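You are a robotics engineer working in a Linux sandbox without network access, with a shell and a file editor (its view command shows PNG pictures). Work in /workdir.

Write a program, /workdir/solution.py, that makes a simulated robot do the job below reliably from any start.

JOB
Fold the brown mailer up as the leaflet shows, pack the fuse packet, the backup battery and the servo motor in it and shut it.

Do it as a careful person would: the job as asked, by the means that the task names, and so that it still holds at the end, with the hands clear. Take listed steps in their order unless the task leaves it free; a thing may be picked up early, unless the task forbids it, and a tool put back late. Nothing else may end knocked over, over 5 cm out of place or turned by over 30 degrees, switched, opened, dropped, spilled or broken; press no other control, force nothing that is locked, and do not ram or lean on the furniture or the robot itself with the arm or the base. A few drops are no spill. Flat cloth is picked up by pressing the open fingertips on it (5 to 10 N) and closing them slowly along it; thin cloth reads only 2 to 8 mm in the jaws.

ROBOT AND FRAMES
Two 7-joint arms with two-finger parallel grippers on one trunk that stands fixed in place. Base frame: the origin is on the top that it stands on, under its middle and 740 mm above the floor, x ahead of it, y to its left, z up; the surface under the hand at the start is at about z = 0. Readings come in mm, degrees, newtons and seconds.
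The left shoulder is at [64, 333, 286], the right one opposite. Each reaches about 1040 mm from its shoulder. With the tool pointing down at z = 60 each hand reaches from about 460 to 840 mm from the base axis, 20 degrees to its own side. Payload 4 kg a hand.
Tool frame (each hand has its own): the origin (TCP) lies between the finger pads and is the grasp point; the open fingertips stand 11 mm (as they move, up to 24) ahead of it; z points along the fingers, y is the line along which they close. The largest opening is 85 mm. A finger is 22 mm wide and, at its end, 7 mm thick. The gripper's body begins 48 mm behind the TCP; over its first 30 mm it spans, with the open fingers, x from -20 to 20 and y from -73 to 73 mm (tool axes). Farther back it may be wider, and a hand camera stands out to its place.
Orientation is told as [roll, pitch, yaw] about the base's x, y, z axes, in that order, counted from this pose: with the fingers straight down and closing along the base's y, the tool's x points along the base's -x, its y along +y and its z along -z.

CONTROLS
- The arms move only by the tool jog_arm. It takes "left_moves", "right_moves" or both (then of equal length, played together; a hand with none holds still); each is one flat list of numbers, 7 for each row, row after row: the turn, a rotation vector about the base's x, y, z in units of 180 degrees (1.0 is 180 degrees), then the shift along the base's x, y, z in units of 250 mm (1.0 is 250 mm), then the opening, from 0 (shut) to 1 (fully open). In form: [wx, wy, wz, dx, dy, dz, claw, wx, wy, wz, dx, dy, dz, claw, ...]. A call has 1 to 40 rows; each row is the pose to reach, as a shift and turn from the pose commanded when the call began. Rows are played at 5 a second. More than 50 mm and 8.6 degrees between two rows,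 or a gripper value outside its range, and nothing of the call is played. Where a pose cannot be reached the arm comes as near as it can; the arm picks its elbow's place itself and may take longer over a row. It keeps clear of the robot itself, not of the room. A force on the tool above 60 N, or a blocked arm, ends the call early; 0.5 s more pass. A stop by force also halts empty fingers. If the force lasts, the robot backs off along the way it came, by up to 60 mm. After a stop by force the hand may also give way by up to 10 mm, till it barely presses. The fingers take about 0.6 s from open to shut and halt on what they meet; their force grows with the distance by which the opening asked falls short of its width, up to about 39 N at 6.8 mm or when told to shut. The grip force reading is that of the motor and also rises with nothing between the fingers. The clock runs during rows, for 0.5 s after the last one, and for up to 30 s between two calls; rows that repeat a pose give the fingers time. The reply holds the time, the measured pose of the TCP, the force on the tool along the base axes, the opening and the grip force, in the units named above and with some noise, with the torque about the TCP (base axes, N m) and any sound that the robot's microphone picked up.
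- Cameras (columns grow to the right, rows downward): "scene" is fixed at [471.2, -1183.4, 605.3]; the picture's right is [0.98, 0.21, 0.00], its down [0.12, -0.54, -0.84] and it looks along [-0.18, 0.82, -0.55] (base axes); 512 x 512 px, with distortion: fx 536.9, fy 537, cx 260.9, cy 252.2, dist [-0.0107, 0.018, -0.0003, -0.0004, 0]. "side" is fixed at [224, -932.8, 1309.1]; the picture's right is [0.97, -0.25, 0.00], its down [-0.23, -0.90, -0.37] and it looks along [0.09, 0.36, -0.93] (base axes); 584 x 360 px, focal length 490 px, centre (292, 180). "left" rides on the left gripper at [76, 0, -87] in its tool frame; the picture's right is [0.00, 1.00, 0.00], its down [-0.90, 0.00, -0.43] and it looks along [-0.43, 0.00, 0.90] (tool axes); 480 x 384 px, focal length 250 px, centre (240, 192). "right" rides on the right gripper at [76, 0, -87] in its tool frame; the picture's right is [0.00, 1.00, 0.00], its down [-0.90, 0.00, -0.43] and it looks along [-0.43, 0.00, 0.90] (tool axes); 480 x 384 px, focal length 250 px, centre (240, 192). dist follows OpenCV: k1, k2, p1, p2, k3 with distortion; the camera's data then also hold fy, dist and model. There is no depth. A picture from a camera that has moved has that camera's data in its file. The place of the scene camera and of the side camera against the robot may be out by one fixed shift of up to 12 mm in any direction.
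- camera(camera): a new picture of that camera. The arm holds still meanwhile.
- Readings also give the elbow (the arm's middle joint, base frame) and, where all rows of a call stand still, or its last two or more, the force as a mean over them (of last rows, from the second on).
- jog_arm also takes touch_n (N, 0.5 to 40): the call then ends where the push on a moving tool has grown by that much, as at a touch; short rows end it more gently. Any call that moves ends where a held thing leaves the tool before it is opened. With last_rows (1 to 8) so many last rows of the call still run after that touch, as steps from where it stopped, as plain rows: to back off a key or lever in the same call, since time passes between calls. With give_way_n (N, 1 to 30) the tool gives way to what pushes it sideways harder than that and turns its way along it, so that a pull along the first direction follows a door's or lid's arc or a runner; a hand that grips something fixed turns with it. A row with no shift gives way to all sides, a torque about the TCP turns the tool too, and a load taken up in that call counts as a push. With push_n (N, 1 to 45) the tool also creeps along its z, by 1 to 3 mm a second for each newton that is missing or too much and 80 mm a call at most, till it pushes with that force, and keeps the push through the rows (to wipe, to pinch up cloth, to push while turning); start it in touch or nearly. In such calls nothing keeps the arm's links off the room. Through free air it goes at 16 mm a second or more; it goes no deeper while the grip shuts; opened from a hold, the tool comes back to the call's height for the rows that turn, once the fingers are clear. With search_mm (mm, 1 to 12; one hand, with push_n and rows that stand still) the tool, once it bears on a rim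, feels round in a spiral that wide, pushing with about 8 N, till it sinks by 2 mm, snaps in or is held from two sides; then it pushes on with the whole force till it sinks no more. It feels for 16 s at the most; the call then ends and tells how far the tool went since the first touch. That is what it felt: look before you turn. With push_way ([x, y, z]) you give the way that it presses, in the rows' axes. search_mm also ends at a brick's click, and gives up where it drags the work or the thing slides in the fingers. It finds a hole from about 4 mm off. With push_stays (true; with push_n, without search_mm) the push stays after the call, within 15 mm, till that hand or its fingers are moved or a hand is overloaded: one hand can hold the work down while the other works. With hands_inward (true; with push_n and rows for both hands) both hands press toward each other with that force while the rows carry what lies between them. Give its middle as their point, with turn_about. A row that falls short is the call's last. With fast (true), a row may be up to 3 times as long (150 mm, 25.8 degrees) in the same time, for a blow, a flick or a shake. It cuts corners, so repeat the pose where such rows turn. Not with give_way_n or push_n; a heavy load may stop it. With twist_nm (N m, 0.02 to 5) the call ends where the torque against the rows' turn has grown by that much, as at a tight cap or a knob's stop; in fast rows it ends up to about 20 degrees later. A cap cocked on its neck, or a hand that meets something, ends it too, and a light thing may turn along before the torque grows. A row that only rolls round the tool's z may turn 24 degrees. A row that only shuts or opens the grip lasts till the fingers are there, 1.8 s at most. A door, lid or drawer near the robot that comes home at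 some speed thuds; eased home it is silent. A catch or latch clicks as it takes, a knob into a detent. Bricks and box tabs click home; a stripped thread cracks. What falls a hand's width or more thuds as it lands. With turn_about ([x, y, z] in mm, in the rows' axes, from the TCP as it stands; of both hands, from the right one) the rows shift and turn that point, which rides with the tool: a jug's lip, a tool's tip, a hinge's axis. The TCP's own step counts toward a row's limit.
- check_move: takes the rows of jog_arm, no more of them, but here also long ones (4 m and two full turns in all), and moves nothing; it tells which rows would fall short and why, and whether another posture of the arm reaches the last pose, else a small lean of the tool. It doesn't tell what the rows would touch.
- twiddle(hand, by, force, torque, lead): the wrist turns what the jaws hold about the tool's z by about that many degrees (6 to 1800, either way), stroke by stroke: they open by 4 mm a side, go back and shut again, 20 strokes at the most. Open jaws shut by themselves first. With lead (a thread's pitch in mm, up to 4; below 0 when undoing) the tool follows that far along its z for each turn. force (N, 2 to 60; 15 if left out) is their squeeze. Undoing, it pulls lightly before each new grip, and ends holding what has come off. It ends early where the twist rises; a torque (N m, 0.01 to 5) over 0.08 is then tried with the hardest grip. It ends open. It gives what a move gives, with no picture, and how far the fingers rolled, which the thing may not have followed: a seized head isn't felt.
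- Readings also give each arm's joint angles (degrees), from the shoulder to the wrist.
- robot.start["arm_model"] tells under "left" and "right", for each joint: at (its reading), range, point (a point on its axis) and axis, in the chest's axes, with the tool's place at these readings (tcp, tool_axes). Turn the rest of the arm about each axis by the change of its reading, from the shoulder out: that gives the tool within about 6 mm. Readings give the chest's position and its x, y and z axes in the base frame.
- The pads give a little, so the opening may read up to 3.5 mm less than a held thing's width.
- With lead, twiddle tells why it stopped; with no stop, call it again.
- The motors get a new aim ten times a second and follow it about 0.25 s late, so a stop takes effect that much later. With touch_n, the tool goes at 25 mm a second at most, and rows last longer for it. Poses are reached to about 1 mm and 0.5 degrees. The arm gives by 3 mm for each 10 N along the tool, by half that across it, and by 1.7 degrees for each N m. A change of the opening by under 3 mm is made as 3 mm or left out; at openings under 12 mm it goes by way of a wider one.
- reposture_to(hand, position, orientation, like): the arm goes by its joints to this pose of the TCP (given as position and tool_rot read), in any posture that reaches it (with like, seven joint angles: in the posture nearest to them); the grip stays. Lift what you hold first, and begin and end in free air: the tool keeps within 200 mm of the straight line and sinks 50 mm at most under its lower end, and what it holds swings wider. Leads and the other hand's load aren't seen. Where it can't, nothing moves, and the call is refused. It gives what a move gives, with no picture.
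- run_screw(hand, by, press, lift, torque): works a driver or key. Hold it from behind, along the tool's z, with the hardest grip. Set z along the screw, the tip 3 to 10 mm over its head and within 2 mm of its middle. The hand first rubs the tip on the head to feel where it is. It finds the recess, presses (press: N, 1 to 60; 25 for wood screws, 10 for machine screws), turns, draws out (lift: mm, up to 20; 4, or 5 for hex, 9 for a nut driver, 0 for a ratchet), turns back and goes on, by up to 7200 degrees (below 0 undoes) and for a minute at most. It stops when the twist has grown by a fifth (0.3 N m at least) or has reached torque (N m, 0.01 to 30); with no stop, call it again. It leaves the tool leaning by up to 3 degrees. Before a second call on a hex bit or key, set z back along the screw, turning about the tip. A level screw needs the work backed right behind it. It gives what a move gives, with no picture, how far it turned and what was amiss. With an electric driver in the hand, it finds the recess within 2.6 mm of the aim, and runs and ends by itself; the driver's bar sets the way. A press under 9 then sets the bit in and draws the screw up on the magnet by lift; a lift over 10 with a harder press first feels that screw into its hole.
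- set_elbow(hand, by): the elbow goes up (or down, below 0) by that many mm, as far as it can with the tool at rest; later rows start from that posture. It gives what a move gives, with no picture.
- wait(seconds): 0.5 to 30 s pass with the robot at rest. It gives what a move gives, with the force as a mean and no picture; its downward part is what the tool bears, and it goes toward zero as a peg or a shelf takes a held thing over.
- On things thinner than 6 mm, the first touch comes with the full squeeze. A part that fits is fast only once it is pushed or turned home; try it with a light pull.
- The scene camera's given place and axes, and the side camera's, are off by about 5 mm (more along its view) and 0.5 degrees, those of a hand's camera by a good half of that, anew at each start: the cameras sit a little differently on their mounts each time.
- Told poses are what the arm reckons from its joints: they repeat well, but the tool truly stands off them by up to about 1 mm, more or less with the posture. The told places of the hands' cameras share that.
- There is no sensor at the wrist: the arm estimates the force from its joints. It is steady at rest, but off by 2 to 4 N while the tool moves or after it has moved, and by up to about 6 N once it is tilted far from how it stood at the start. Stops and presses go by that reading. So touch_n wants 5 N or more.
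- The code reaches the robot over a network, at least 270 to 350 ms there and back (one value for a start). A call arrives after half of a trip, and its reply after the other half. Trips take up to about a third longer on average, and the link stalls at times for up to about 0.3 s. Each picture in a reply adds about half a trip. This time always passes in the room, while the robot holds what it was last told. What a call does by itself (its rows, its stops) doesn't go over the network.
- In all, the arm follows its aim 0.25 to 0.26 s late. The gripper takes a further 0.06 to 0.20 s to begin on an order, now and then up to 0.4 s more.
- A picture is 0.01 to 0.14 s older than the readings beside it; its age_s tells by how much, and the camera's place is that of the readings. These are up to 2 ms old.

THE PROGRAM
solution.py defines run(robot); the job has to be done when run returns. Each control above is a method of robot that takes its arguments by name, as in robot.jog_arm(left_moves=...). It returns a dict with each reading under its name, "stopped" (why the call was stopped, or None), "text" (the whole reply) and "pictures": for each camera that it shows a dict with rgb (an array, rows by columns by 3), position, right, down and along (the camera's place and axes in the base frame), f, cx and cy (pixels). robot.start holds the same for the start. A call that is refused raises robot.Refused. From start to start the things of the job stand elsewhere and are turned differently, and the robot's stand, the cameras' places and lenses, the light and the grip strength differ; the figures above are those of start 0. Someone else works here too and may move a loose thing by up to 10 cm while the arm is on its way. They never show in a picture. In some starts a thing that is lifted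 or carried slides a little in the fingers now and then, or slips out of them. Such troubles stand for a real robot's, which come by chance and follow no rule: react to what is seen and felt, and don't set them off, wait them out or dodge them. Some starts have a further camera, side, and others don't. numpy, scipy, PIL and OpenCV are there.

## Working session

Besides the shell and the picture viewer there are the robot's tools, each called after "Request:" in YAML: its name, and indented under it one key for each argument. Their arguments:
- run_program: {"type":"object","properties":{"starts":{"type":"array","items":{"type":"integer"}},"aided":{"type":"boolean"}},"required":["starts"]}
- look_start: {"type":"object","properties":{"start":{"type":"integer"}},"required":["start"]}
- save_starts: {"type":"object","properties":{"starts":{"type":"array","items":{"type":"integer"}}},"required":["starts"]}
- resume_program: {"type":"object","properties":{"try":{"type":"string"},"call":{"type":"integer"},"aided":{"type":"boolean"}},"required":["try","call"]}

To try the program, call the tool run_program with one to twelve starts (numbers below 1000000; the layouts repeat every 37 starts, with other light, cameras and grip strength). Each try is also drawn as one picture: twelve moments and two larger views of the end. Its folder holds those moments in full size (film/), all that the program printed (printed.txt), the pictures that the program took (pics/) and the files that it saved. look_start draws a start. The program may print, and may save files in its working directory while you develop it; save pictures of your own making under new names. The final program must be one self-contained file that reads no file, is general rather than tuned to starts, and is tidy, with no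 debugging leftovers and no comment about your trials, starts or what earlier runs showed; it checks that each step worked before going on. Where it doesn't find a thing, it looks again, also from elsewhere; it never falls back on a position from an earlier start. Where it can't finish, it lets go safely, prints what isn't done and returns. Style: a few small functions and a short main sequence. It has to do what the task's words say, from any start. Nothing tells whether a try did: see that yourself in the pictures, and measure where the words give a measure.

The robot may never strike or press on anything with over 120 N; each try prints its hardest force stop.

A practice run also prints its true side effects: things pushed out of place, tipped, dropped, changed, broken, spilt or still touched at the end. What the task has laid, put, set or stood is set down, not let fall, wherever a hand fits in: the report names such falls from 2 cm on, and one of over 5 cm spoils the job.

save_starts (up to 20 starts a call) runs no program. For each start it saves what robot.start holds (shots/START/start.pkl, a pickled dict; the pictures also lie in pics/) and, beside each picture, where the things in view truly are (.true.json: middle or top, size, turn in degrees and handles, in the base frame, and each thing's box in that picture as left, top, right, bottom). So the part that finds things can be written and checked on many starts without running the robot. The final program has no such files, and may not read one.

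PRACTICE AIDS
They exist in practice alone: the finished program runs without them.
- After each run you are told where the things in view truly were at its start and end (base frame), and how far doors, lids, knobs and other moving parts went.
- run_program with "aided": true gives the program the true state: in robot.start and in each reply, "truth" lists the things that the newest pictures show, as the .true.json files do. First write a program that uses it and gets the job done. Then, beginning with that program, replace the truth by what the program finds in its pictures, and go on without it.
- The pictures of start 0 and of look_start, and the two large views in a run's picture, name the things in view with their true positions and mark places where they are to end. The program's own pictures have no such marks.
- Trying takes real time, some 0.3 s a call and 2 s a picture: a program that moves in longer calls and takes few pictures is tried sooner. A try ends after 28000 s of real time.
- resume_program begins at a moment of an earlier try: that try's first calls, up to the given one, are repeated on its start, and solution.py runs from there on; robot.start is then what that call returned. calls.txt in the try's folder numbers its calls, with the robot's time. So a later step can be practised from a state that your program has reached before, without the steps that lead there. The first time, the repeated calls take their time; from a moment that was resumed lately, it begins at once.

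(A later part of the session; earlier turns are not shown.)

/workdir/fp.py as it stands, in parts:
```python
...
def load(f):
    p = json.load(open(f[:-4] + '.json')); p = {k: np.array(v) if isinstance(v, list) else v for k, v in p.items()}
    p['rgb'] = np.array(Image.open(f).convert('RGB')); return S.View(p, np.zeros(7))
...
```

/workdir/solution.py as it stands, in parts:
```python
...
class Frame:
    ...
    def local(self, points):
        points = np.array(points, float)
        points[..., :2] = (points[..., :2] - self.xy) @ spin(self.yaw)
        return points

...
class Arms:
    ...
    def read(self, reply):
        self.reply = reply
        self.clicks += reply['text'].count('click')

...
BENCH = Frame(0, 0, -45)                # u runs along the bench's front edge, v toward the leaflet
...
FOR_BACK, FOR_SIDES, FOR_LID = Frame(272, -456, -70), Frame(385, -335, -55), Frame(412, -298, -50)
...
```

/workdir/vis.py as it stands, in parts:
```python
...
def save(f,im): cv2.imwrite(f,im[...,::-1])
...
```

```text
truly, at the start (base frame, mm): brown mailer middle [275.0, -420.0, 2.0], turned -44.0 degrees; fuse packet middle [561.0, -419.0, 9.0], turned -88.0 degrees; brown mailer inside top [278.0, -417.0, 3.0], turned -44.0 degrees; backup battery middle [469.0, -638.0, 9.0], turned 5.0 degrees; servo motor middle [595.0, -505.0, 9.0], turned 75.0 degrees; leaflet middle [573.0, -132.0, 133.0], turned -49.0 degrees; brown mailer right back ear middle [423.0, -440.0, 2.0], turned to 0.0 degrees (shut 90.0, open 0.0); brown mailer right outer wall middle [369.0, -510.0, 2.0], turned to -0.0 degrees (shut 90.0, open 0.0); brown mailer right wall top middle [394.0, -534.0, 2.0], turned to 0.0 degrees (shut 90.0, open 0.0); brown mailer right inner wall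 middle [419.0, -558.0, 2.0], turned to 0.0 degrees (shut 90.0, open 0.0); brown mailer right lid wing middle [477.0, -368.0, 2.0], turned to 0.0 degrees (shut 90.0, open 0.0); brown mailer back wall middle [337.0, -356.0, 2.0], turned to -0.0 degrees (shut 90.0, open 0.0); brown mailer right front ear middle [302.0, -567.0, 2.0], turned to -0.0 degrees (shut 90.0, open 0.0); brown mailer lid middle [397.0, -292.0, 2.0], turned to -0.0 degrees (shut 90.0, open 0.0); brown mailer front wall middle [214.0, -484.0, 2.0], turned to 0.0 degrees (shut 90.0, open 0.0); brown mailer tuck flap middle [455.0, -232.0, 2.0], turned to -0.0 degrees (shut 90.0, open 0.0)
truly, at the end (base frame, mm): brown mailer middle [408.0, -302.0, 2.0], turned -49.0 degrees; fuse packet middle [372.0, -262.0, 12.0], turned -140.0 degrees; brown mailer inside top [411.0, -299.0, 3.0], turned -49.0 degrees; backup battery middle [443.0, -341.0, 12.0], turned 41.0 degrees; servo motor middle [399.0, -306.0, 12.0], turned 40.0 degrees; pink cloth middle [146.0, -24.0, 17.0], its own corners [[87.0, -79.0, 1.0], [165.0, -61.0, 1.0], [229.0, 74.0, 1.0], [116.0, 59.0, 6.0]], 26% lying open; brown mailer right wall top middle [471.0, -374.0, 65.0], turned to 84.7 degrees (shut 90.0, open 0.0); brown mailer right lid wing middle [465.0, -366.0, 39.0], turned to 92.5 degrees (shut 90.0, open 0.0); brown mailer lid middle [409.0, -302.0, 62.0], turned to 91.1 degrees (shut 90.0, open 0.0); brown mailer right inner wall middle [468.0, -371.0, 34.0], turned to 94.6 degrees (shut 90.0, open 0.0); brown mailer right outer wall middle [473.0, -376.0, 33.0], turned to 89.6 degrees (shut 90.0, open 0.0); brown mailer front wall middle [365.0, -340.0, 33.0], turned to 89.2 degrees (shut 90.0, open 0.0); brown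 mailer tuck flap middle [367.0, -338.0, 32.0], turned to 88.4 degrees (shut 90.0, open 0.0); brown mailer left wall top middle [346.0, -230.0, 65.0], turned to 90.8 degrees (shut 90.0, open 0.0); brown mailer right back ear middle [494.0, -353.0, 31.0], turned to 89.5 degrees (shut 90.0, open 0.0); blue cloth middle [-11.0, -152.0, 23.0], its own corners [[-11.0, -145.0, 1.0], [40.0, -192.0, 1.0], [78.0, -187.0, 3.0], [-72.0, -102.0, 16.0]], 18% lying open
truly, parts that move: brown mailer right back ear turns from 90 (shut) to 0 (open) degrees: 0 at the start, -37.4 to 146.3 on the way, 89.5 at the end; brown mailer right outer wall turns from 90 (shut) to 0 (open) degrees: -0 at the start, -0 to 90.4 on the way, 89.6 at the end; brown mailer right wall top turns from 90 (shut) to 0 (open) degrees: 0 at the start, 0 to 86.3 on the way, 84.7 at the end; brown mailer right inner wall turns from 90 (shut) to 0 (open) degrees: 0 at the start, 0 to 127 on the way, 94.6 at the end; brown mailer right lid wing turns from 90 (shut) to 0 (open) degrees: 0 at the start, -0.7 to 169.3 on the way, 92.5 at the end; brown mailer back wall turns from 90 (shut) to 0 (open) degrees: -0 at the start, -0 to 150.5 on the way, 91.2 at the end; brown mailer right front ear turns from 90 (shut) to 0 (open) degrees: -0 at the start, -9.8 to 149.7 on the way, 89.5 at the end; brown mailer lid turns from 90 (shut) to 0 (open) degrees: -0 at the start, -12.4 to 91.2 on the way, 91.1 at the end

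start 186: the program ran to its end; ended at 783 s after 319 calls; force stops 0; side effects: none; picture: runs/113_start186/film.png
truly, at the start (base frame, mm): brown mailer middle [245.0, -407.0, 2.0], turned -59.0 degrees; fuse packet middle [528.0, -557.0, 9.0], turned -49.0 degrees; brown mailer inside top [248.0, -405.0, 3.0], turned -59.0 degrees; backup battery middle [580.0, -491.0, 9.0], turned -89.0 degrees; servo motor middle [468.0, -623.0, 9.0], turned -56.0 degrees; leaflet middle [511.0, -84.0, 133.0], turned -46.0 degrees; brown mailer right inner wall middle [348.0, -578.0, 2.0], turned to 0.0 degrees (shut 90.0, open 0.0); brown mailer right wall top middle [330.0, -549.0, 2.0], turned to 0.0 degrees (shut 90.0, open 0.0); brown mailer right outer wall middle [312.0, -519.0, 2.0], turned to -0.0 degrees (shut 90.0, open 0.0); brown mailer right back ear middle [382.0, -465.0, 2.0], turned to 0.0 degrees (shut 90.0, open 0.0); brown mailer right lid wing middle [453.0, -411.0, 2.0], turned to 0.0 degrees (shut 90.0, open 0.0); brown mailer right front ear middle [232.0, -556.0, 2.0], turned to -0.0 degrees (shut 90.0, open 0.0); model arm hand middle [820.0, -681.0, 270.0], turned to -0.0 degrees (shut -15.0, open 90.0); model arm forearm middle [820.0, -670.0, 213.0], turned to -0.0 degrees (shut -15.0, open 95.0); brown mailer back wall middle [321.0, -361.0, 2.0], turned to -0.0 degrees (shut 90.0, open 0.0); brown mailer tuck flap middle [468.0, -273.0, 2.0], turned to -0.0 degrees (shut 90.0, open 0.0)
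truly, at the end (base frame, mm): brown mailer middle [419.0, -298.0, 2.0], turned -49.0 degrees; fuse packet middle [384.0, -259.0, 12.0], turned -139.0 degrees; brown mailer inside top [422.0, -296.0, 3.0], turned -49.0 degrees; backup battery middle [454.0, -338.0, 12.0], turned -140.0 degrees; servo motor middle [428.0, -294.0, 12.0], turned -139.0 degrees; pink cloth middle [146.0, -24.0, 17.0], its own corners [[87.0, -79.0, 1.0], [165.0, -61.0, 1.0], [229.0, 74.0, 1.0], [116.0, 59.0, 6.0]], 26% lying open; brown mailer right wall top middle [481.0, -370.0, 65.0], turned to 87.7 degrees (shut 90.0, open 0.0); brown mailer right front ear middle [457.0, -391.0, 32.0], turned to 89.5 degrees (shut 90.0, open 0.0); brown mailer right lid wing middle [475.0, -363.0, 39.0], turned to 93.2 degrees (shut 90.0, open 0.0); brown mailer lid middle [419.0, -298.0, 62.0], turned to 91.1 degrees (shut 90.0, open 0.0); brown mailer front wall middle [375.0, -336.0, 33.0], turned to 89.2 degrees (shut 90.0, open 0.0); brown mailer right outer wall middle [483.0, -373.0, 33.0], turned to 89.6 degrees (shut 90.0, open 0.0); brown mailer right inner wall middle [479.0, -367.0, 34.0], turned to 91.6 degrees (shut 90.0, open 0.0); brown mailer tuck flap middle [377.0, -334.0, 32.0], turned to 88.5 degrees (shut 90.0, open 0.0); brown mailer left wall top middle [356.0, -227.0, 64.0], turned to 91.8 degrees (shut 90.0, open 0.0); brown mailer right back ear middle [505.0, -350.0, 31.0], turned to 89.5 degrees (shut 90.0, open 0.0)
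truly, parts that move: brown mailer right inner wall turns from 90 (shut) to 0 (open) degrees: 0 at the start, 0 to 126.3 on the way, 91.6 at the end; brown mailer right wall top turns from 90 (shut) to 0 (open) degrees: 0 at the start, -0.1 to 89.4 on the way, 87.7 at the end; brown mailer right outer wall turns from 90 (shut) to 0 (open) degrees: -0 at the start, -0 to 90.4 on the way, 89.6 at the end; brown mailer right back ear turns from 90 (shut) to 0 (open) degrees: 0 at the start, -40.6 to 144.1 on the way, 89.5 at the end; brown mailer right lid wing turns from 90 (shut) to 0 (open) degrees: 0 at the start, -0.5 to 168.8 on the way, 93.2 at the end; brown mailer right front ear turns from 90 (shut) to 0 (open) degrees: -0 at the start, -13.6 to 151.6 on the way, 89.5 at the end; model arm hand turns from -15 (shut) to 90 (open) degrees: -0 at the start, -0 to -0 on the way, -0 at the end; model arm forearm turns from -15 (shut) to 95 (open) degrees: -0 at the start, -0 to -0 on the way, -0 at the end

start 197: the program ran to its end; ended at 754 s after 319 calls; force stops 0; side effects: none; picture: runs/113_start197/film.png
truly, at the start (base frame, mm): brown mailer middle [271.0, -450.0, 2.0], turned -71.0 degrees; fuse packet middle [633.0, -412.0, 9.0], turned 100.0 degrees; brown mailer inside top [275.0, -449.0, 3.0], turned -71.0 degrees; backup battery middle [510.0, -593.0, 9.0], turned -163.0 degrees; servo motor middle [536.0, -507.0, 9.0], turned -83.0 degrees; leaflet middle [519.0, -95.0, 133.0], turned -38.0 degrees; brown mailer right back ear middle [393.0, -536.0, 2.0], turned to 0.0 degrees (shut 90.0, open 0.0); brown mailer right lid wing middle [474.0, -498.0, 2.0], turned to 0.0 degrees (shut 90.0, open 0.0); brown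 mailer right wall top middle [324.0, -606.0, 2.0], turned to 0.0 degrees (shut 90.0, open 0.0); brown mailer right inner wall middle [335.0, -639.0, 2.0], turned to 0.0 degrees (shut 90.0, open 0.0); brown mailer right outer wall middle [313.0, -573.0, 2.0], turned to -0.0 degrees (shut 90.0, open 0.0); brown mailer back wall middle [355.0, -422.0, 2.0], turned to -0.0 degrees (shut 90.0, open 0.0); brown mailer lid middle [438.0, -394.0, 2.0], turned to -0.0 degrees (shut 90.0, open 0.0); brown mailer tuck flap middle [517.0, -367.0, 2.0], turned to -0.0 degrees (shut 90.0, open 0.0); brown mailer right front ear middle [226.0, -593.0, 2.0], turned to -0.0 degrees (shut 90.0, open 0.0); pink cloth middle [146.0, -24.0, 17.0], its own corners [[87.0, -79.0, 1.0], [165.0, -61.0, 1.0], [229.0, 74.0, 1.0], [116.0, 59.0, 6.0]], 26% lying open
truly, at the end (base frame, mm): brown mailer middle [405.0, -305.0, 2.0], turned -49.0 degrees; fuse packet middle [369.0, -264.0, 12.0], turned 41.0 degrees; brown mailer inside top [408.0, -303.0, 3.0], turned -49.0 degrees; backup battery middle [439.0, -344.0, 12.0], turned -139.0 degrees; servo motor middle [414.0, -300.0, 12.0], turned -141.0 degrees; pink cloth middle [146.0, -24.0, 17.0], its own corners [[87.0, -79.0, 1.0], [165.0, -61.0, 1.0], [229.0, 74.0, 1.0], [116.0, 59.0, 6.0]], 26% lying open; brown mailer right wall top middle [467.0, -377.0, 65.0], turned to 86.1 degrees (shut 90.0, open 0.0); brown mailer right front ear middle [443.0, -398.0, 32.0], turned to 89.5 degrees (shut 90.0, open 0.0); brown mailer right lid wing middle [462.0, -370.0, 39.0], turned to 92.7 degrees (shut 90.0, open 0.0); brown mailer lid middle [405.0, -305.0, 62.0], turned to 91.1 degrees (shut 90.0, open 0.0); brown mailer right outer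 wall middle [469.0, -380.0, 33.0], turned to 89.6 degrees (shut 90.0, open 0.0); brown mailer right inner wall middle [465.0, -374.0, 34.0], turned to 93.2 degrees (shut 90.0, open 0.0); brown mailer front wall middle [361.0, -343.0, 33.0], turned to 89.2 degrees (shut 90.0, open 0.0); brown mailer tuck flap middle [363.0, -341.0, 32.0], turned to 88.5 degrees (shut 90.0, open 0.0); brown mailer left wall top middle [343.0, -233.0, 65.0], turned to 86.5 degrees (shut 90.0, open 0.0); brown mailer right back ear middle [491.0, -357.0, 31.0], turned to 89.5 degrees (shut 90.0, open 0.0)
truly, parts that move: brown mailer right back ear turns from 90 (shut) to 0 (open) degrees: 0 at the start, -35.9 to 146.4 on the way, 89.5 at the end; brown mailer right lid wing turns from 90 (shut) to 0 (open) degrees: 0 at the start, -0.7 to 169.9 on the way, 92.7 at the end; brown mailer right wall top turns from 90 (shut) to 0 (open) degrees: 0 at the start, -0.4 to 87.9 on the way, 86.1 at the end; brown mailer right inner wall turns from 90 (shut) to 0 (open) degrees: 0 at the start, 0 to 127.9 on the way, 93.2 at the end; brown mailer right outer wall turns from 90 (shut) to 0 (open) degrees: -0 at the start, -0 to 90.4 on the way, 89.6 at the end; brown mailer back wall turns from 90 (shut) to 0 (open) degrees: -0 at the start, -0 to 150.1 on the way, 91.2 at the end; brown mailer lid turns from 90 (shut) to 0 (open) degrees: -0 at the start, -8.7 to 91.2 on the way, 91.1 at the end; brown mailer tuck flap turns from 90 (shut) to 0 (open) degrees: -0 at the start, -0.2 to 126.7 on the way, 88.5 at the end

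start 212: the program ran to its end; ended at 755 s after 319 calls; force stops 0; side effects: none; picture: runs/113_start212/film.png
truly, at the start (base frame, mm): brown mailer middle [250.0, -416.0, 2.0], turned -73.0 degrees; fuse packet middle [515.0, -578.0, 9.0], turned -169.0 degrees; brown mailer inside top [254.0, -415.0, 3.0], turned -73.0 degrees; backup battery middle [602.0, -464.0, 9.0], turned 107.0 degrees; servo motor middle [431.0, -663.0, 9.0], turned -110.0 degrees; leaflet middle [625.0, -197.0, 133.0], turned -47.0 degrees; brown mailer right inner wall middle [309.0, -607.0, 2.0], turned to 0.0 degrees (shut 90.0, open 0.0); brown mailer right back ear middle [369.0, -506.0, 2.0], turned to 0.0 degrees (shut 90.0, open 0.0); brown mailer right wall top middle [298.0, -574.0, 2.0], turned to 0.0 degrees (shut 90.0, open 0.0); brown mailer right outer wall middle [288.0, -541.0, 2.0], turned to -0.0 degrees (shut 90.0, open 0.0); brown mailer right lid wing middle [451.0, -470.0, 2.0], turned to 0.0 degrees (shut 90.0, open 0.0); brown mailer right front ear middle [202.0, -557.0, 2.0], turned to -0.0 degrees (shut 90.0, open 0.0); brown mailer back wall middle [335.0, -390.0, 2.0], turned to -0.0 degrees (shut 90.0, open 0.0); brown mailer lid middle [419.0, -364.0, 2.0], turned to -0.0 degrees (shut 90.0, open 0.0); brown mailer left lid wing middle [386.0, -259.0, 2.0], turned to 0.0 degrees (shut 90.0, open 0.0); brown mailer front wall middle [165.0, -443.0, 2.0], turned to 0.0 degrees (shut 90.0, open 0.0)
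truly, at the end (base frame, mm): brown mailer middle [417.0, -301.0, 2.0], turned -49.0 degrees; fuse packet middle [381.0, -261.0, 12.0], turned -140.0 degrees; brown mailer inside top [420.0, -298.0, 3.0], turned -49.0 degrees; backup battery middle [452.0, -340.0, 12.0], turned 40.0 degrees; servo motor middle [425.0, -298.0, 12.0], turned -140.0 degrees; pink cloth middle [146.0, -24.0, 17.0], its own corners [[87.0, -79.0, 1.0], [165.0, -61.0, 1.0], [229.0, 74.0, 1.0], [116.0, 59.0, 6.0]], 26% lying open; brown mailer right wall top middle [479.0, -373.0, 65.0], turned to 88.9 degrees (shut 90.0, open 0.0); brown mailer right front ear middle [454.0, -394.0, 32.0], turned to 89.5 degrees (shut 90.0, open 0.0); brown mailer right lid wing middle [473.0, -365.0, 39.0], turned to 93.5 degrees (shut 90.0, open 0.0); brown mailer lid middle [418.0, -300.0, 62.0], turned to 91.1 degrees (shut 90.0, open 0.0); brown mailer front wall middle [373.0, -338.0, 33.0], turned to 89.2 degrees (shut 90.0, open 0.0); brown mailer right outer wall middle [481.0, -375.0, 33.0], turned to 89.6 degrees (shut 90.0, open 0.0); brown mailer right inner wall middle [477.0, -370.0, 34.0], turned to 90.5 degrees (shut 90.0, open 0.0); brown mailer tuck flap middle [376.0, -336.0, 32.0], turned to 88.5 degrees (shut 90.0, open 0.0); brown mailer left wall top middle [355.0, -228.0, 64.0], turned to 92.3 degrees (shut 90.0, open 0.0); brown mailer right back ear middle [503.0, -353.0, 31.0], turned to 89.5 degrees (shut 90.0, open 0.0)
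truly, parts that move: brown mailer right inner wall turns from 90 (shut) to 0 (open) degrees: 0 at the start, 0 to 127 on the way, 90.5 at the end; brown mailer right back ear turns from 90 (shut) to 0 (open) degrees: 0 at the start, -38.1 to 145.1 on the way, 89.5 at the end; brown mailer right wall top turns from 90 (shut) to 0 (open) degrees: 0 at the start, -0.6 to 90.1 on the way, 88.9 at the end; brown mailer right outer wall turns from 90 (shut) to 0 (open) degrees: -0 at the start, -0.4 to 90.4 on the way, 89.6 at the end; brown mailer right lid wing turns from 90 (shut) to 0 (open) degrees: 0 at the start, -1.1 to 169.5 on the way, 93.5 at the end; brown mailer right front ear turns from 90 (shut) to 0 (open) degrees: -0 at the start, -11.2 to 149.6 on the way, 89.5 at the end; brown mailer back wall turns from 90 (shut) to 0 (open) degrees: -0 at the start, -0 to 150.7 on the way, 91.2 at the end; brown mailer lid turns from 90 (shut) to 0 (open) degrees: -0 at the start, -9.1 to 91.2 on the way, 91.1 at the end
```

```bash
cd /workdir && cmp solution.py old/final5.py && echo same && python3 inside.py 113; wc -l solution.py
```

```text
same
153 44 H.HssHL..........L.......L.IsIIsIIsI.....L.. repostures 4 printed: ''
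154 46 H.HsssHL.........L.......L.L.IsIIsIIsI.....L.. repostures 4 printed: ''
155 44 H.HsssHL.........L.......L.IsIIsIIsI.....L.. repostures 4 printed: ''
156 46 H.Hsss.sHL.........L.......L.IsIIsIIsI.....L.. repostures 4 printed: ''
158 51 H.HHHsssHL.........L.......L.IsIIsIIsHsIIsI.....L.. repostures 4 printed: ''
162 47 H.HsssssHL..........L.......L.IsIIsIIsI.....L.. repostures 4 printed: ''
163 44 H.HsssHL.........L.......L.IsIIsIIsI.....L.. repostures 4 printed: ''
165 49 H.HsHHHL.........L.......L.IsIIsIIsIIsHsI.....L.. repostures 4 printed: ''
178 44 H.HsssHL.........L.......L.IsIIsIIsI.....L.. repostures 4 printed: ''
186 47 H.HsssssHL..........L.......L.IsIIsIIsI.....L.. repostures 4 printed: ''
197 47 H.HsssssHL..........L.......L.IsIIsIIsI.....L.. repostures 4 printed: ''
212 47 H.HsssHHL...........L.......L.IsIIsIIsI.....L.. repostures 4 printed: ''
1241 solution.py
```

View /workdir/inside_113.png

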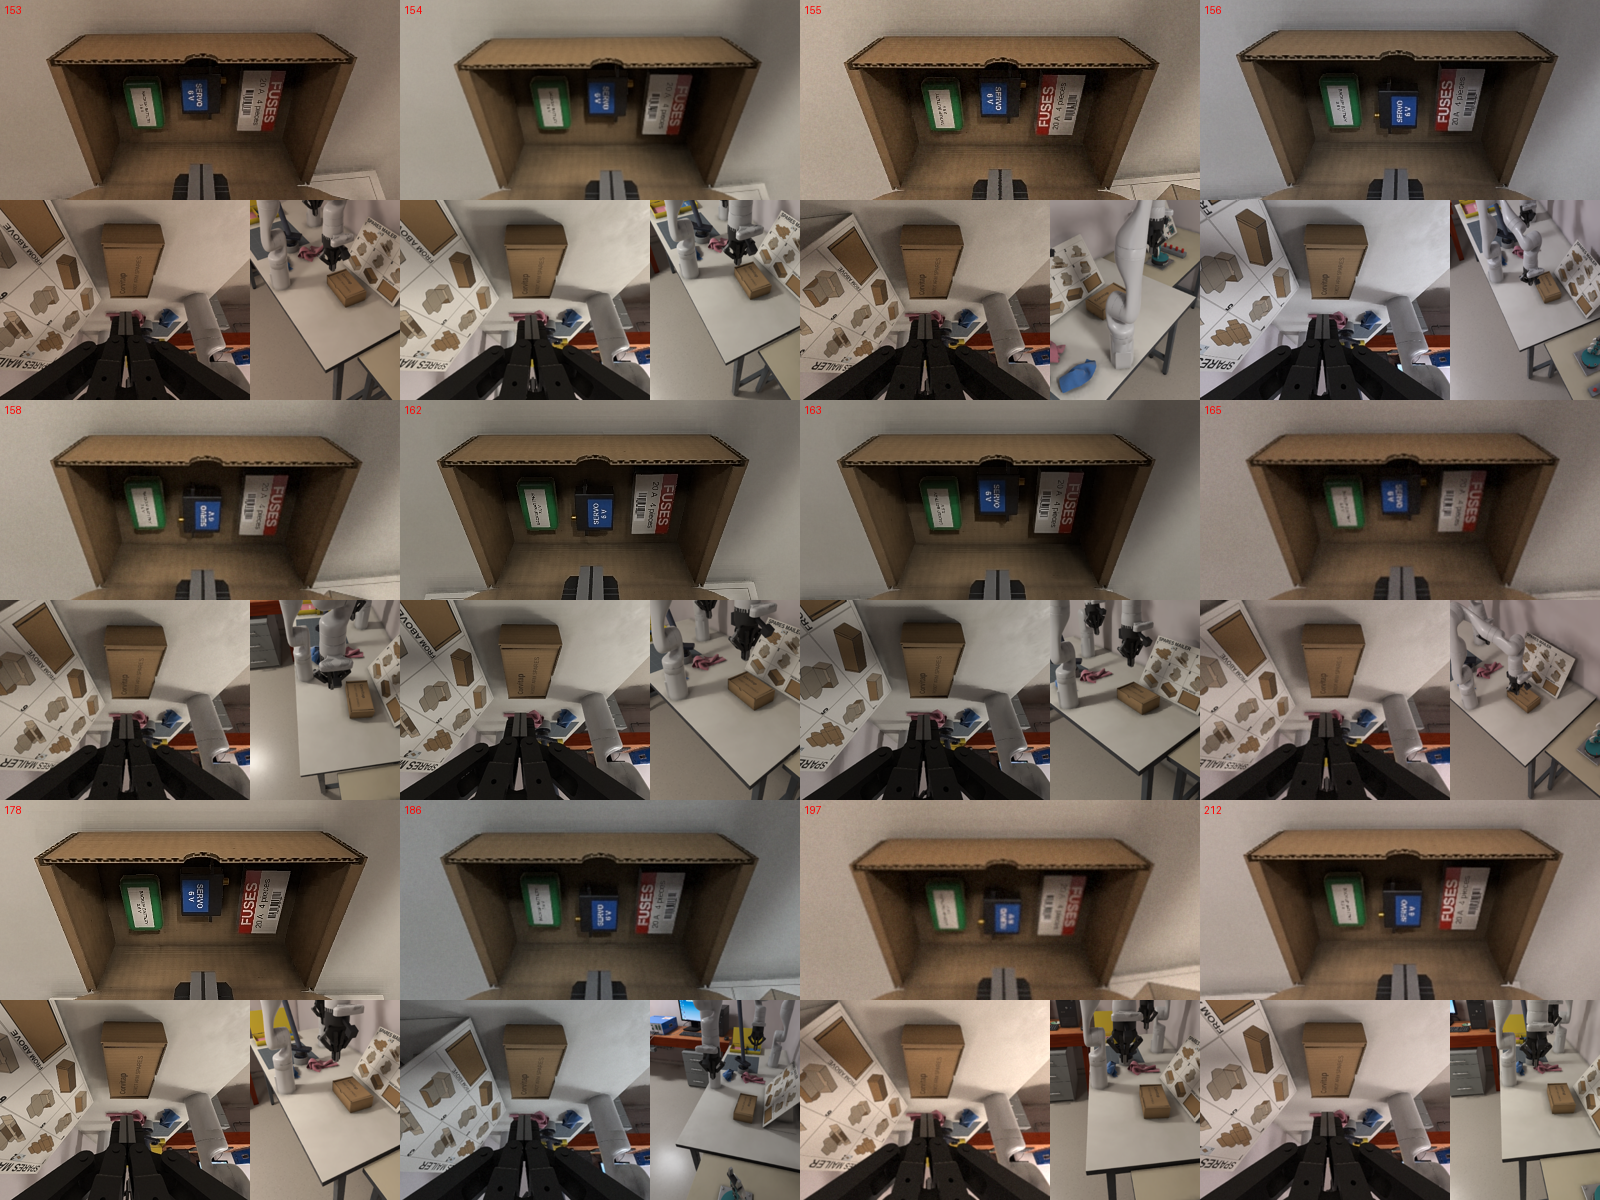

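```bash
cd /workdir && cat inside.py; ls; ls tries 2>/dev/null | tail -20
```

```text
import sys, glob, json, numpy as np
from PIL import Image, ImageDraw
S = type(sys)('S'); exec(open('solution.py').read(), S.__dict__)
ds = sorted(glob.glob(f'runs/{sys.argv[1]}_start*'))
sheet = Image.new('RGB', (4 * 400, 3 * 200 + 3 * 200))
def kind(f):
    p = json.load(open(f[:-4] + '.json')); pos = np.array(p['position']); l = S.FOR_LID.local(pos); b = S.BENCH.local(pos)
    if f.endswith('left.png'): return 'L'
    if abs(l[0]) < 25 and abs(pos[2] - 223) < 5 and l[1] < -80: return 'I'
    if abs(pos[2] - 213) < 4 and b[0] > 480 and np.linalg.norm(l[:2]) > 130: return 's'
    if pos[2] > 370: return 'H'
    return '.'
for i, d in enumerate(ds):
    fs = [f for f in sorted(glob.glob(d + '/pics/*.png')) if not f.split('/')[-1].startswith('000')]
    ks = ''.join(map(kind, fs)); print(d[-3:], len(fs), ks, 'repostures', open(d + '/calls.txt').read().count('reposture'), 'printed:', repr(open(d + '/printed.txt').read()))
    im = Image.open(fs[ks.rindex('I')]).convert('RGB').crop((40, 50, 440, 250)); ImageDraw.Draw(im).text((4, 4), d[-3:], fill='red'); sheet.paste(im, (i % 4 * 400, i // 4 * 400))
    im = Image.open(fs[-1]).convert('RGB').resize((250, 200)); sheet.paste(im, (i % 4 * 400, i // 4 * 400 + 200))
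    im = Image.open(sorted(glob.glob(d + '/film/*.png'))[-1]).convert('RGB'); w, h = im.size; im = im.crop((w // 2 - int(h * .375), 0, w // 2 + int(h * .375), h)).resize((150, 200)); sheet.paste(im, (i % 4 * 400 + 250, i // 4 * 400 + 200))
sheet.save(f'inside_{sys.argv[1]}.png')
allfake.out
allfake.py
build.sh
cal.py
cal2.py
cal3.py
cal4.py
cal5.py
core.py
crop.py
dev.py
e1.py
e2.py
e3.py
e4.py
e5.py
e6.py
ed.py
ends.py
ends_107.png
fake.py
fing.py
fn.sh
fp.py
geo.py
inside.py
inside_111.png
inside_113.png
j4.py
lay.py
lg.sh
lib.py
look131.png
look141.png
mont.py
old
ov.py
pics
post.py
res.py
runs
seq.py
seq1.py
seq2.py
seq3.py
shots
sight.py
sm.py
sm.sh
solution.py
start0
steps.py
t1.py
t2.py
t3.py
t4.py
t5.py
t6.py
t7.py
tab.py
tf2.init
tf2.py
tryfake.py
v
vis.py
vt.py
vt2.py
x1.py
x10.py
x2.py
x3.py
x9.py
```

```bash
cd /workdir && cat > lastlook.py <<'EOF'
import sys, glob, json, numpy as np
from PIL import Image, ImageDraw
S = type(sys)('S'); exec(open('solution.py').read(), S.__dict__)
def kind(f):
    p = json.load(open(f[:-4] + '.json')); pos = np.array(p['position']); l = S.FOR_LID.local(pos); b = S.BENCH.local(pos)
    if f.endswith('left.png'): return 'L'
    if abs(l[0]) < 25 and abs(pos[2] - 223) < 5 and l[1] < -80: return 'I'
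    if abs(pos[2] - 213) < 4 and b[0] > 480 and np.linalg.norm(l[:2]) > 130: return 's'
    if pos[2] > 370: return 'H'
    return '.'
for st in sys.argv[1:]:
    d = glob.glob(f'runs/113_start*{st}')[0]
    fs = [f for f in sorted(glob.glob(d + '/pics/*.png')) if not f.split('/')[-1].startswith('000')]
    ks = ''.join(map(kind, fs)); a, b = ks.index('I'), ks.rindex('I')
    sel = fs[a:b + 1]
    sheet = Image.new('RGB', (5 * 360, 3 * 288))
    for i, f in enumerate(sel):
        im = Image.open(f).convert('RGB').resize((360, 288)); ImageDraw.Draw(im).text((4, 4), f.split('/')[-1] + ' ' + ks[a + i], fill='red')
        sheet.paste(im, (i % 5 * 360, i // 5 * 288))
    sheet.save(f'pack_{st}.png'); print(d, [f.split('/')[-1] for f in sel])
EOF
python3 lastlook.py 158 165; ls runs/113_start*158; grep -n "def pack" -A75 solution.py | head -200
```

```text
runs/113_start158 ['241_right.png', '243_right.png', '253_right.png', '255_right.png', '257_right.png', '265_right.png', '267_right.png', '270_right.png', '272_right.png', '274_right.png', '283_right.png', '285_right.png', '288_right.png', '297_right.png']
runs/113_start165 ['219_right.png', '221_right.png', '231_right.png', '233_right.png', '235_right.png', '245_right.png', '247_right.png', '249_right.png', '258_right.png', '260_right.png', '262_right.png', '264_right.png', '266_right.png', '276_right.png']
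calls.txt
film
film.png
pics
printed.txt
solution.py
757:def pack(arms, box, name, places):
758-    """Sets a thing down in its part of the box, and tells whether it is seen there."""
759-    u = THINGS[name][3]
760-
761-    def inside(z, share):
762-        pose = box.pose((u * share, min(0, 10 - z / 4), z), (0, -12))
763-        return swung(pose, pose[:3], box.way(0, 1), -16 * u / 52)
764-
765:    def packed():
766-        score, seen = find_thing(inspect(arms, box, into_box), name, box.xy, top=20)
767-        return score > .4 and np.all(abs(box.local(seen.xy)) < [76, 44])
768-
769-    if packed():
770-        return True
771-    places[name] = place = pick_up(arms, name, places[name])
772-    lift = 32 if box.local(place.xy)[0] > 200 else 90
773-    beside = [box.pose((170, -20, z), (0, -12)) for z in (lift, 90)]
774-    way = [thing_grip(place, lift, 0), *beside, inside(90, .6), inside(75, .7)]
775-    set_down(arms, name, way, [inside(60, .8), inside(24, 1), inside(3, 1)])
776-    return packed()
777-
778-
779-# ---------------------------------------------------------------- front and back wall
780-
781-def drag(arms, box, spot, way, force=12):
782-    """Drags the flat mailer about that way, by a fingertip on that spot of its base."""
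783-    arms.fly('right', box.pose((*spot, 12), (room_lean(box, *spot), 0), RIGHTWARD))
784-    arms.touch('right')
785-    arms.go('right', arms.aim['right'], shifted(arms.aim['right'], 1.5 * way),
786-            step=6, rest=2, push_n=force, push_way=[0, 0, -1])
787-    box.put(Frame(*box.xy + way, box.yaw))
788-    arms.fly('right', raised(arms.aim['right'], 40))
789-
790-
791-def unsnag(arms, box):
792-    """If a cloth lies on the mailer, the left hand holds it while the right one draws the mailer out."""
793-    def snag():
794-        return find_snag(arms.view('left', RESTS['left']), box, BENCH.world([170, -20]))
795-
796-    spot = snag()
797-    if spot is None:
798-        return True
799-    hold = Frame(*spot, BENCH.yaw).pose((0, 0, 14), (0, 15), RIGHTWARD)
800-    inspect(arms, box, over_base)
801-    arms.fly('left', raised(hold, 100), hold)
802-    arms.pin('left', 15)
803-    drag(arms, box, (0, 20), BENCH.way(65, 0), 20)
804-    arms.unpin('left', raised(hold, 100), RESTS['left'])
805-    inspect(arms, box, over_base)
806-    return snag() is None
807-
808-
809-def drag_clear(arms, box):
810-    """Drags the flat mailer along until its front ear can rise without meeting the right arm's base."""
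811-    for _ in range(6):
812-        inspect(arms, box, over_base, ['front'] if box.folds else [])
813-        u, v = box.local(BASES['right'])
814-        beside = max(-119.5 - v, v + 10, 0)
815-        short = np.sqrt(max(70 ** 2 - beside ** 2, 0)) + 148 - abs(u)
816-        if beside > 70 or short < 6:
817-            return
818-        drag(arms, box, (60, 0), box.way(-np.sign(u) * (short + 3), 0))
819-    raise Unfinished('the mailer could not be drawn clear of the arm')
820-
821-
822-def raise_front(arms, box):
823-    """The left hand holds the base down. The right one lifts the wall by friction on its edge,
824-    gets under it and folds it well past upright, for the card springs back."""
825-    drag_clear(arms, box)
826-    left, right, inward = unit(box.local(BASES['left'])), box.local(BASES['right']), box.way(0, 1)
827-    u = max((-70, -35, 35, 70), key=lambda u: 3 * min(np.hypot(u - right[0], 126 + right[1]), 290) - u * left[0])
828-    hold = box.pose((u + 45 * left[0], 35, 16), 35 * left, np.degrees(np.arctan2(left[1], left[0])) - 90)
829-    # Stretched far out, the left arm bends under the full force, so it uses that only once the wall has got away.
830-    force = 27 if box.got_away else np.interp(np.linalg.norm(hold[:2] - BASES['left']), [740, 840], [27, 23])
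831-    box.got_away = False
832-
833-    def at(out, z, lean=0):
834-        return box.pose((u, -57.5 - out, z), (room_lean(box, u, -126), -lean), FRONT, spot=(-11, 0))
835-
836-    def arc(fold):
837-        return at(*polar(53, fold) + [1.5, 2], np.interp(fold, [60, 90], [0, 15]))
838-
839-    arms.fly('right', at(75, 200), at(75, 60))
840-    arms.travel({'right': [at(75, 60), at(75, 9)], 'left': [shifted(hold, 60 * unit(hold[3:5]), 200), hold]})
```

View /workdir/pack_158.png

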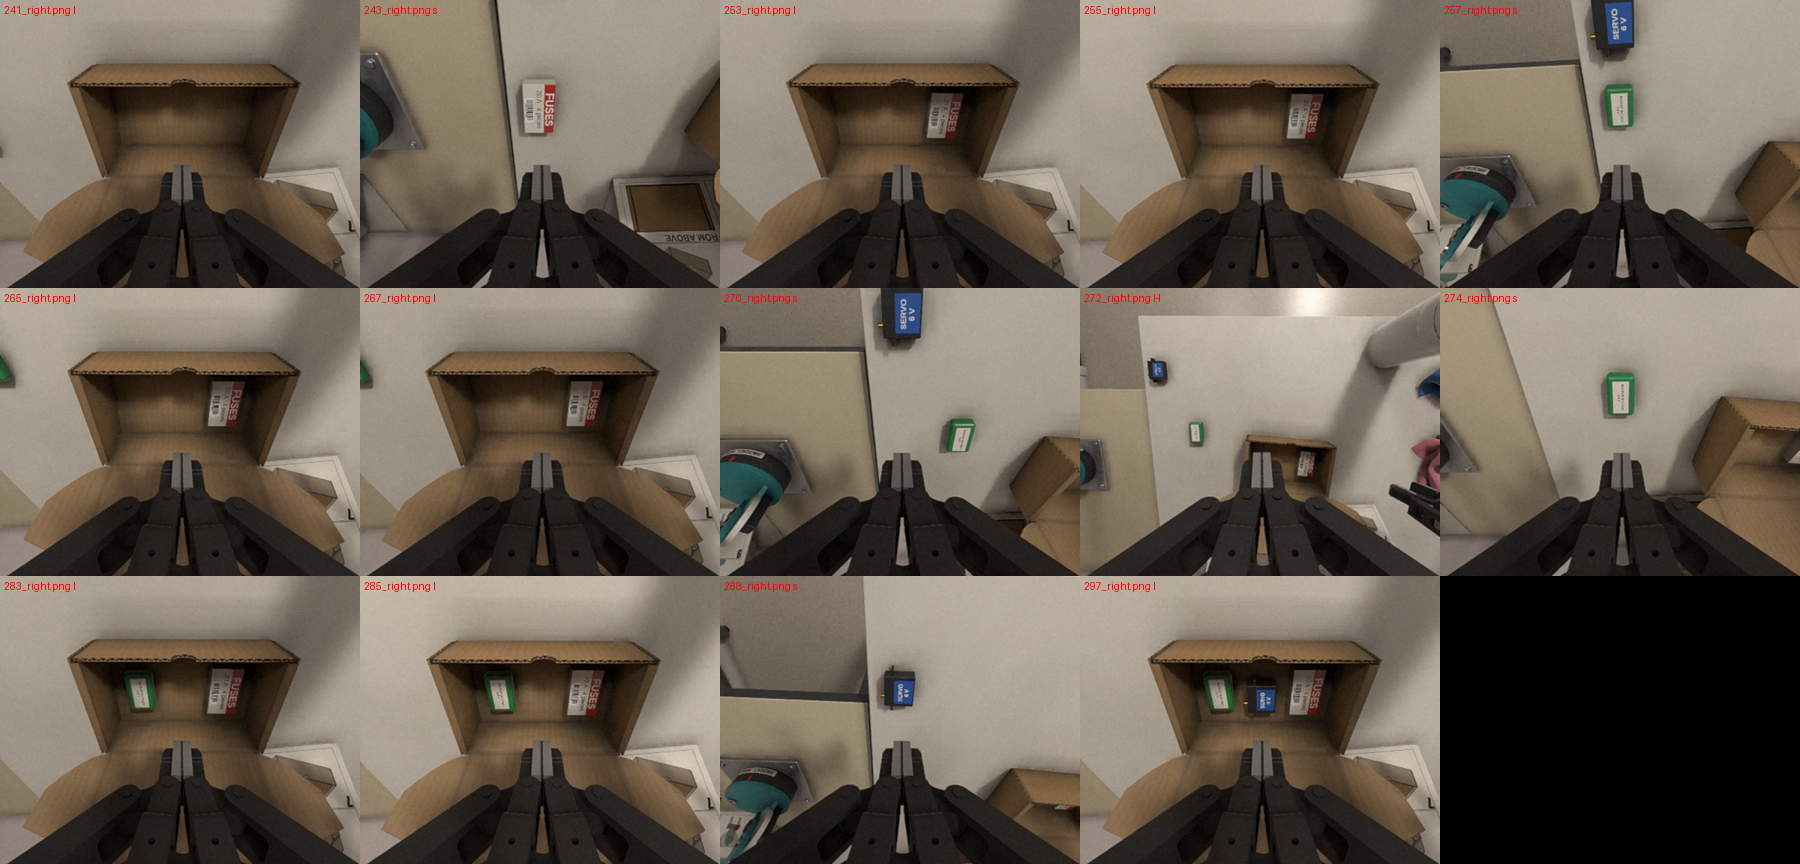

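View /workdir/pack_165.png

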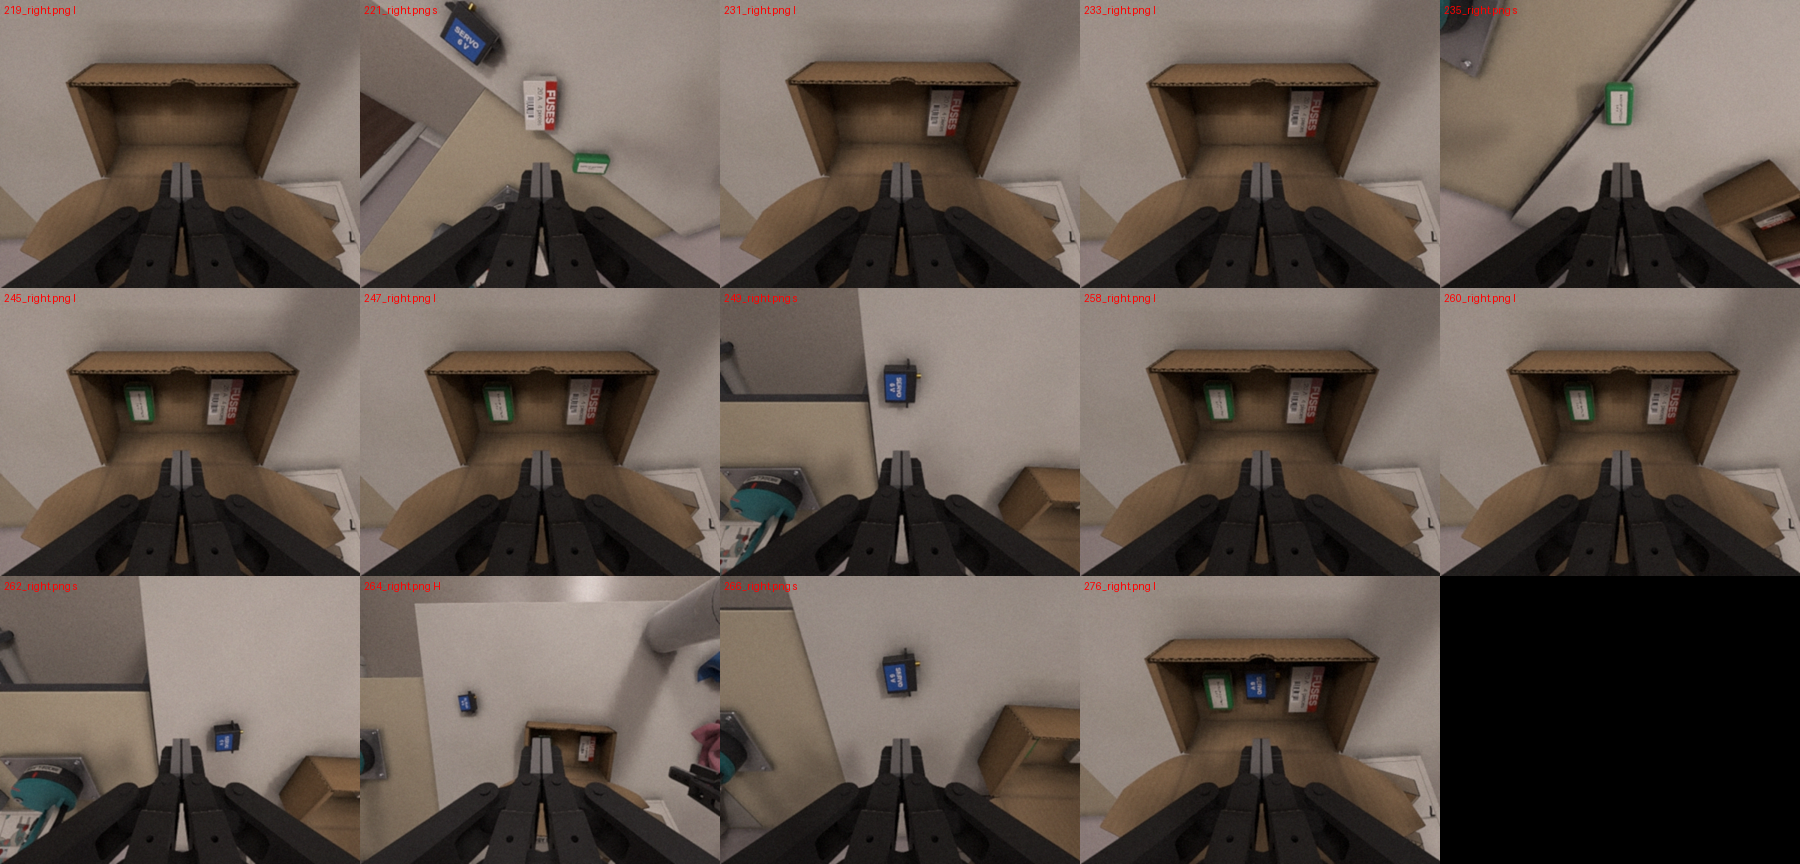

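```bash
cd /workdir && sed -n 256,268p runs/113_start158/calls.txt | cut -c1-260; echo; sed -n 248,260p runs/113_start165/calls.txt | cut -c1-260; echo; grep -il "left the\|leaves\|slip" runs/113_start*/calls.txt; python3 -m py_compile solution.py && echo compiles; grep -n "open(\|truth\|pickle\|print(" solution.py
```

```text
256 596.6 s reposture_to
257 600.3 s jog_arm
258 600.7 s camera
259 604.5 s jog_arm
260 607.7 s jog_arm
261 609.3 s jog_arm
262 611.9 s jog_arm
263 615.9 s jog_arm
264 619.8 s jog_arm
265 620.9 s jog_arm
266 623.1 s jog_arm
267 625.8 s jog_arm
268 627.5 s jog_arm

248 598.9 s jog_arm
249 599.2 s camera
250 601.0 s jog_arm
251 604.2 s jog_arm
252 607.7 s jog_arm
253 608.1 s camera
254 612.6 s jog_arm
255 614.1 s jog_arm
256 617.8 s jog_arm
257 619.4 s jog_arm
258 627.5 s jog_arm
259 631.2 s jog_arm
260 636.6 s jog_arm

compiles
1240:        print('Not done:', trouble)
```

```bash
cd /workdir && sed -n 700,756p solution.py; sed -n 1195,1241p solution.py
```

```text
            if holds(arms, name):
                return place
            arms.go('right', thing_grip(place, 6.5, opening), rest=1)
        arms.fly('right', thing_grip(place, 60, opening))
    raise Unfinished(f'the {name} could not be picked up')


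def set_down(arms, name, way, descent):
    """Carries the held thing along way and lowers it along descent until it bears. If it meets something
    too soon it is taken back to where it lay. Tells whether it was set down where it should."""
    def carry(poses, **options):
        if holds(arms, name):
            arms.go('right', *[with_claw(pose, (width - 10) / 85) for pose in poses], loaded=True, **options)

    width, origin = THINGS[name][1], arms.aim['right']
    carry(way)
    carry(descent, step=5, touch_n=6)
    arrived = holds(arms, name) and arms.aim['right'][2] < 30
    if not arrived:
        carry([at_least(arms.aim['right'], way[-1][2]), *way[::-1], raised(origin, 20)])
        carry([raised(origin, -6)], step=5, touch_n=6)
    free = with_claw(raised(arms.aim['right'], .5), (arms.gap('right') + 8) / 85)
    arms.go('right', free, rest=2)
    arms.fly('right', *[with_claw(pose, free[6]) for pose in descent[-2::-1] if arrived], at_least(free, 100), step=25)
    return arrived


def in_the_way(name, place):
    corners = BENCH.local(place.world(CORNERS * THINGS[name][:2]))
    return corners[:, 0].min() < STRIP - 32


def free_spot(name, places):
    """The place on the free strip that is nearest to a thing and clear of the others."""
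    spots = [BENCH.world([STRIP, v]) for v in range(-205, 151, 5)]
    others = [place.xy for other, place in places.items() if other != name]
    spots = [xy for xy in spots if np.linalg.norm(others - xy, axis=1).min() >= 85]
    return Frame(*min(spots, key=lambda xy: np.linalg.norm(xy - places[name].xy)), BENCH.yaw - 90)


def make_room(arms, places, views):
    """Notes where the things lie, and sets those aside that lie where the mailer needs room."""
    for _ in range(3):
        places.update({name: locate(arms, name, views) for name in THINGS})
        strays = [name for name in THINGS if in_the_way(name, places[name])]
        if not strays:
            return True
        views.clear()
        for name in strays:
            places[name] = place = pick_up(arms, name, places[name])
            places[name] = spot = free_spot(name, places)
            if not set_down(arms, name, [thing_grip(place, 32, 0), thing_grip(spot, 32, 0)], [thing_grip(spot, 0, 0)]):
                break
        views.append(arms.view('right', LOOKOUTS[2]))
    return False


            with suppress(Unfinished, arms.robot.Refused):
                action(hand)


def insist(what, step, arms, *arguments):
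    """Does a step until its own check passes."""
    reason = 'its check kept failing'
    for _ in range(8):
        try:
            if step(arms, *arguments):
                return
        except (Unfinished, arms.robot.Refused) as trouble:
            reason = trouble
            clear_hands(arms)
            get_ready(arms)
    raise Unfinished(f'{what}, and what follows ({reason})')


def do_job(arms):
    get_ready(arms)
    box, views = survey(arms)
    places = {}
    insist('setting the things aside', make_room, arms, places, views)
    insist('freeing the mailer', unsnag, arms, box)
    insist('raising the front wall', raise_front, arms, box)
    insist('raising the back wall', raise_back, arms, box)
    insist('leaning the lid back', lean_lid, arms, box)
    for side in (-1, 1):
        insist(f'folding the {SIDES[side]} ears', fold_ears, arms, box, side)
    for side in (1, -1):
        insist(f'locking the {SIDES[side]} wall', lock_wall, arms, box, side, arms.clicks)
    for name in THINGS:
        insist(f'packing the {name}', pack, arms, box, name, places)
    get_ready(arms)
    insist('folding the right wing', fold_wing, arms, box, 1)
    insist('folding the tuck', fold_tuck, arms, box)
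    insist('folding the left wing', fold_wing, arms, box, -1)
    insist('shutting the lid', shut_lid, arms, box)


def run(robot):
    arms = Arms(robot)
    try:
        do_job(arms)
    except (Unfinished, robot.Refused) as trouble:
        print('Not done:', trouble)
    clear_hands(arms)
```

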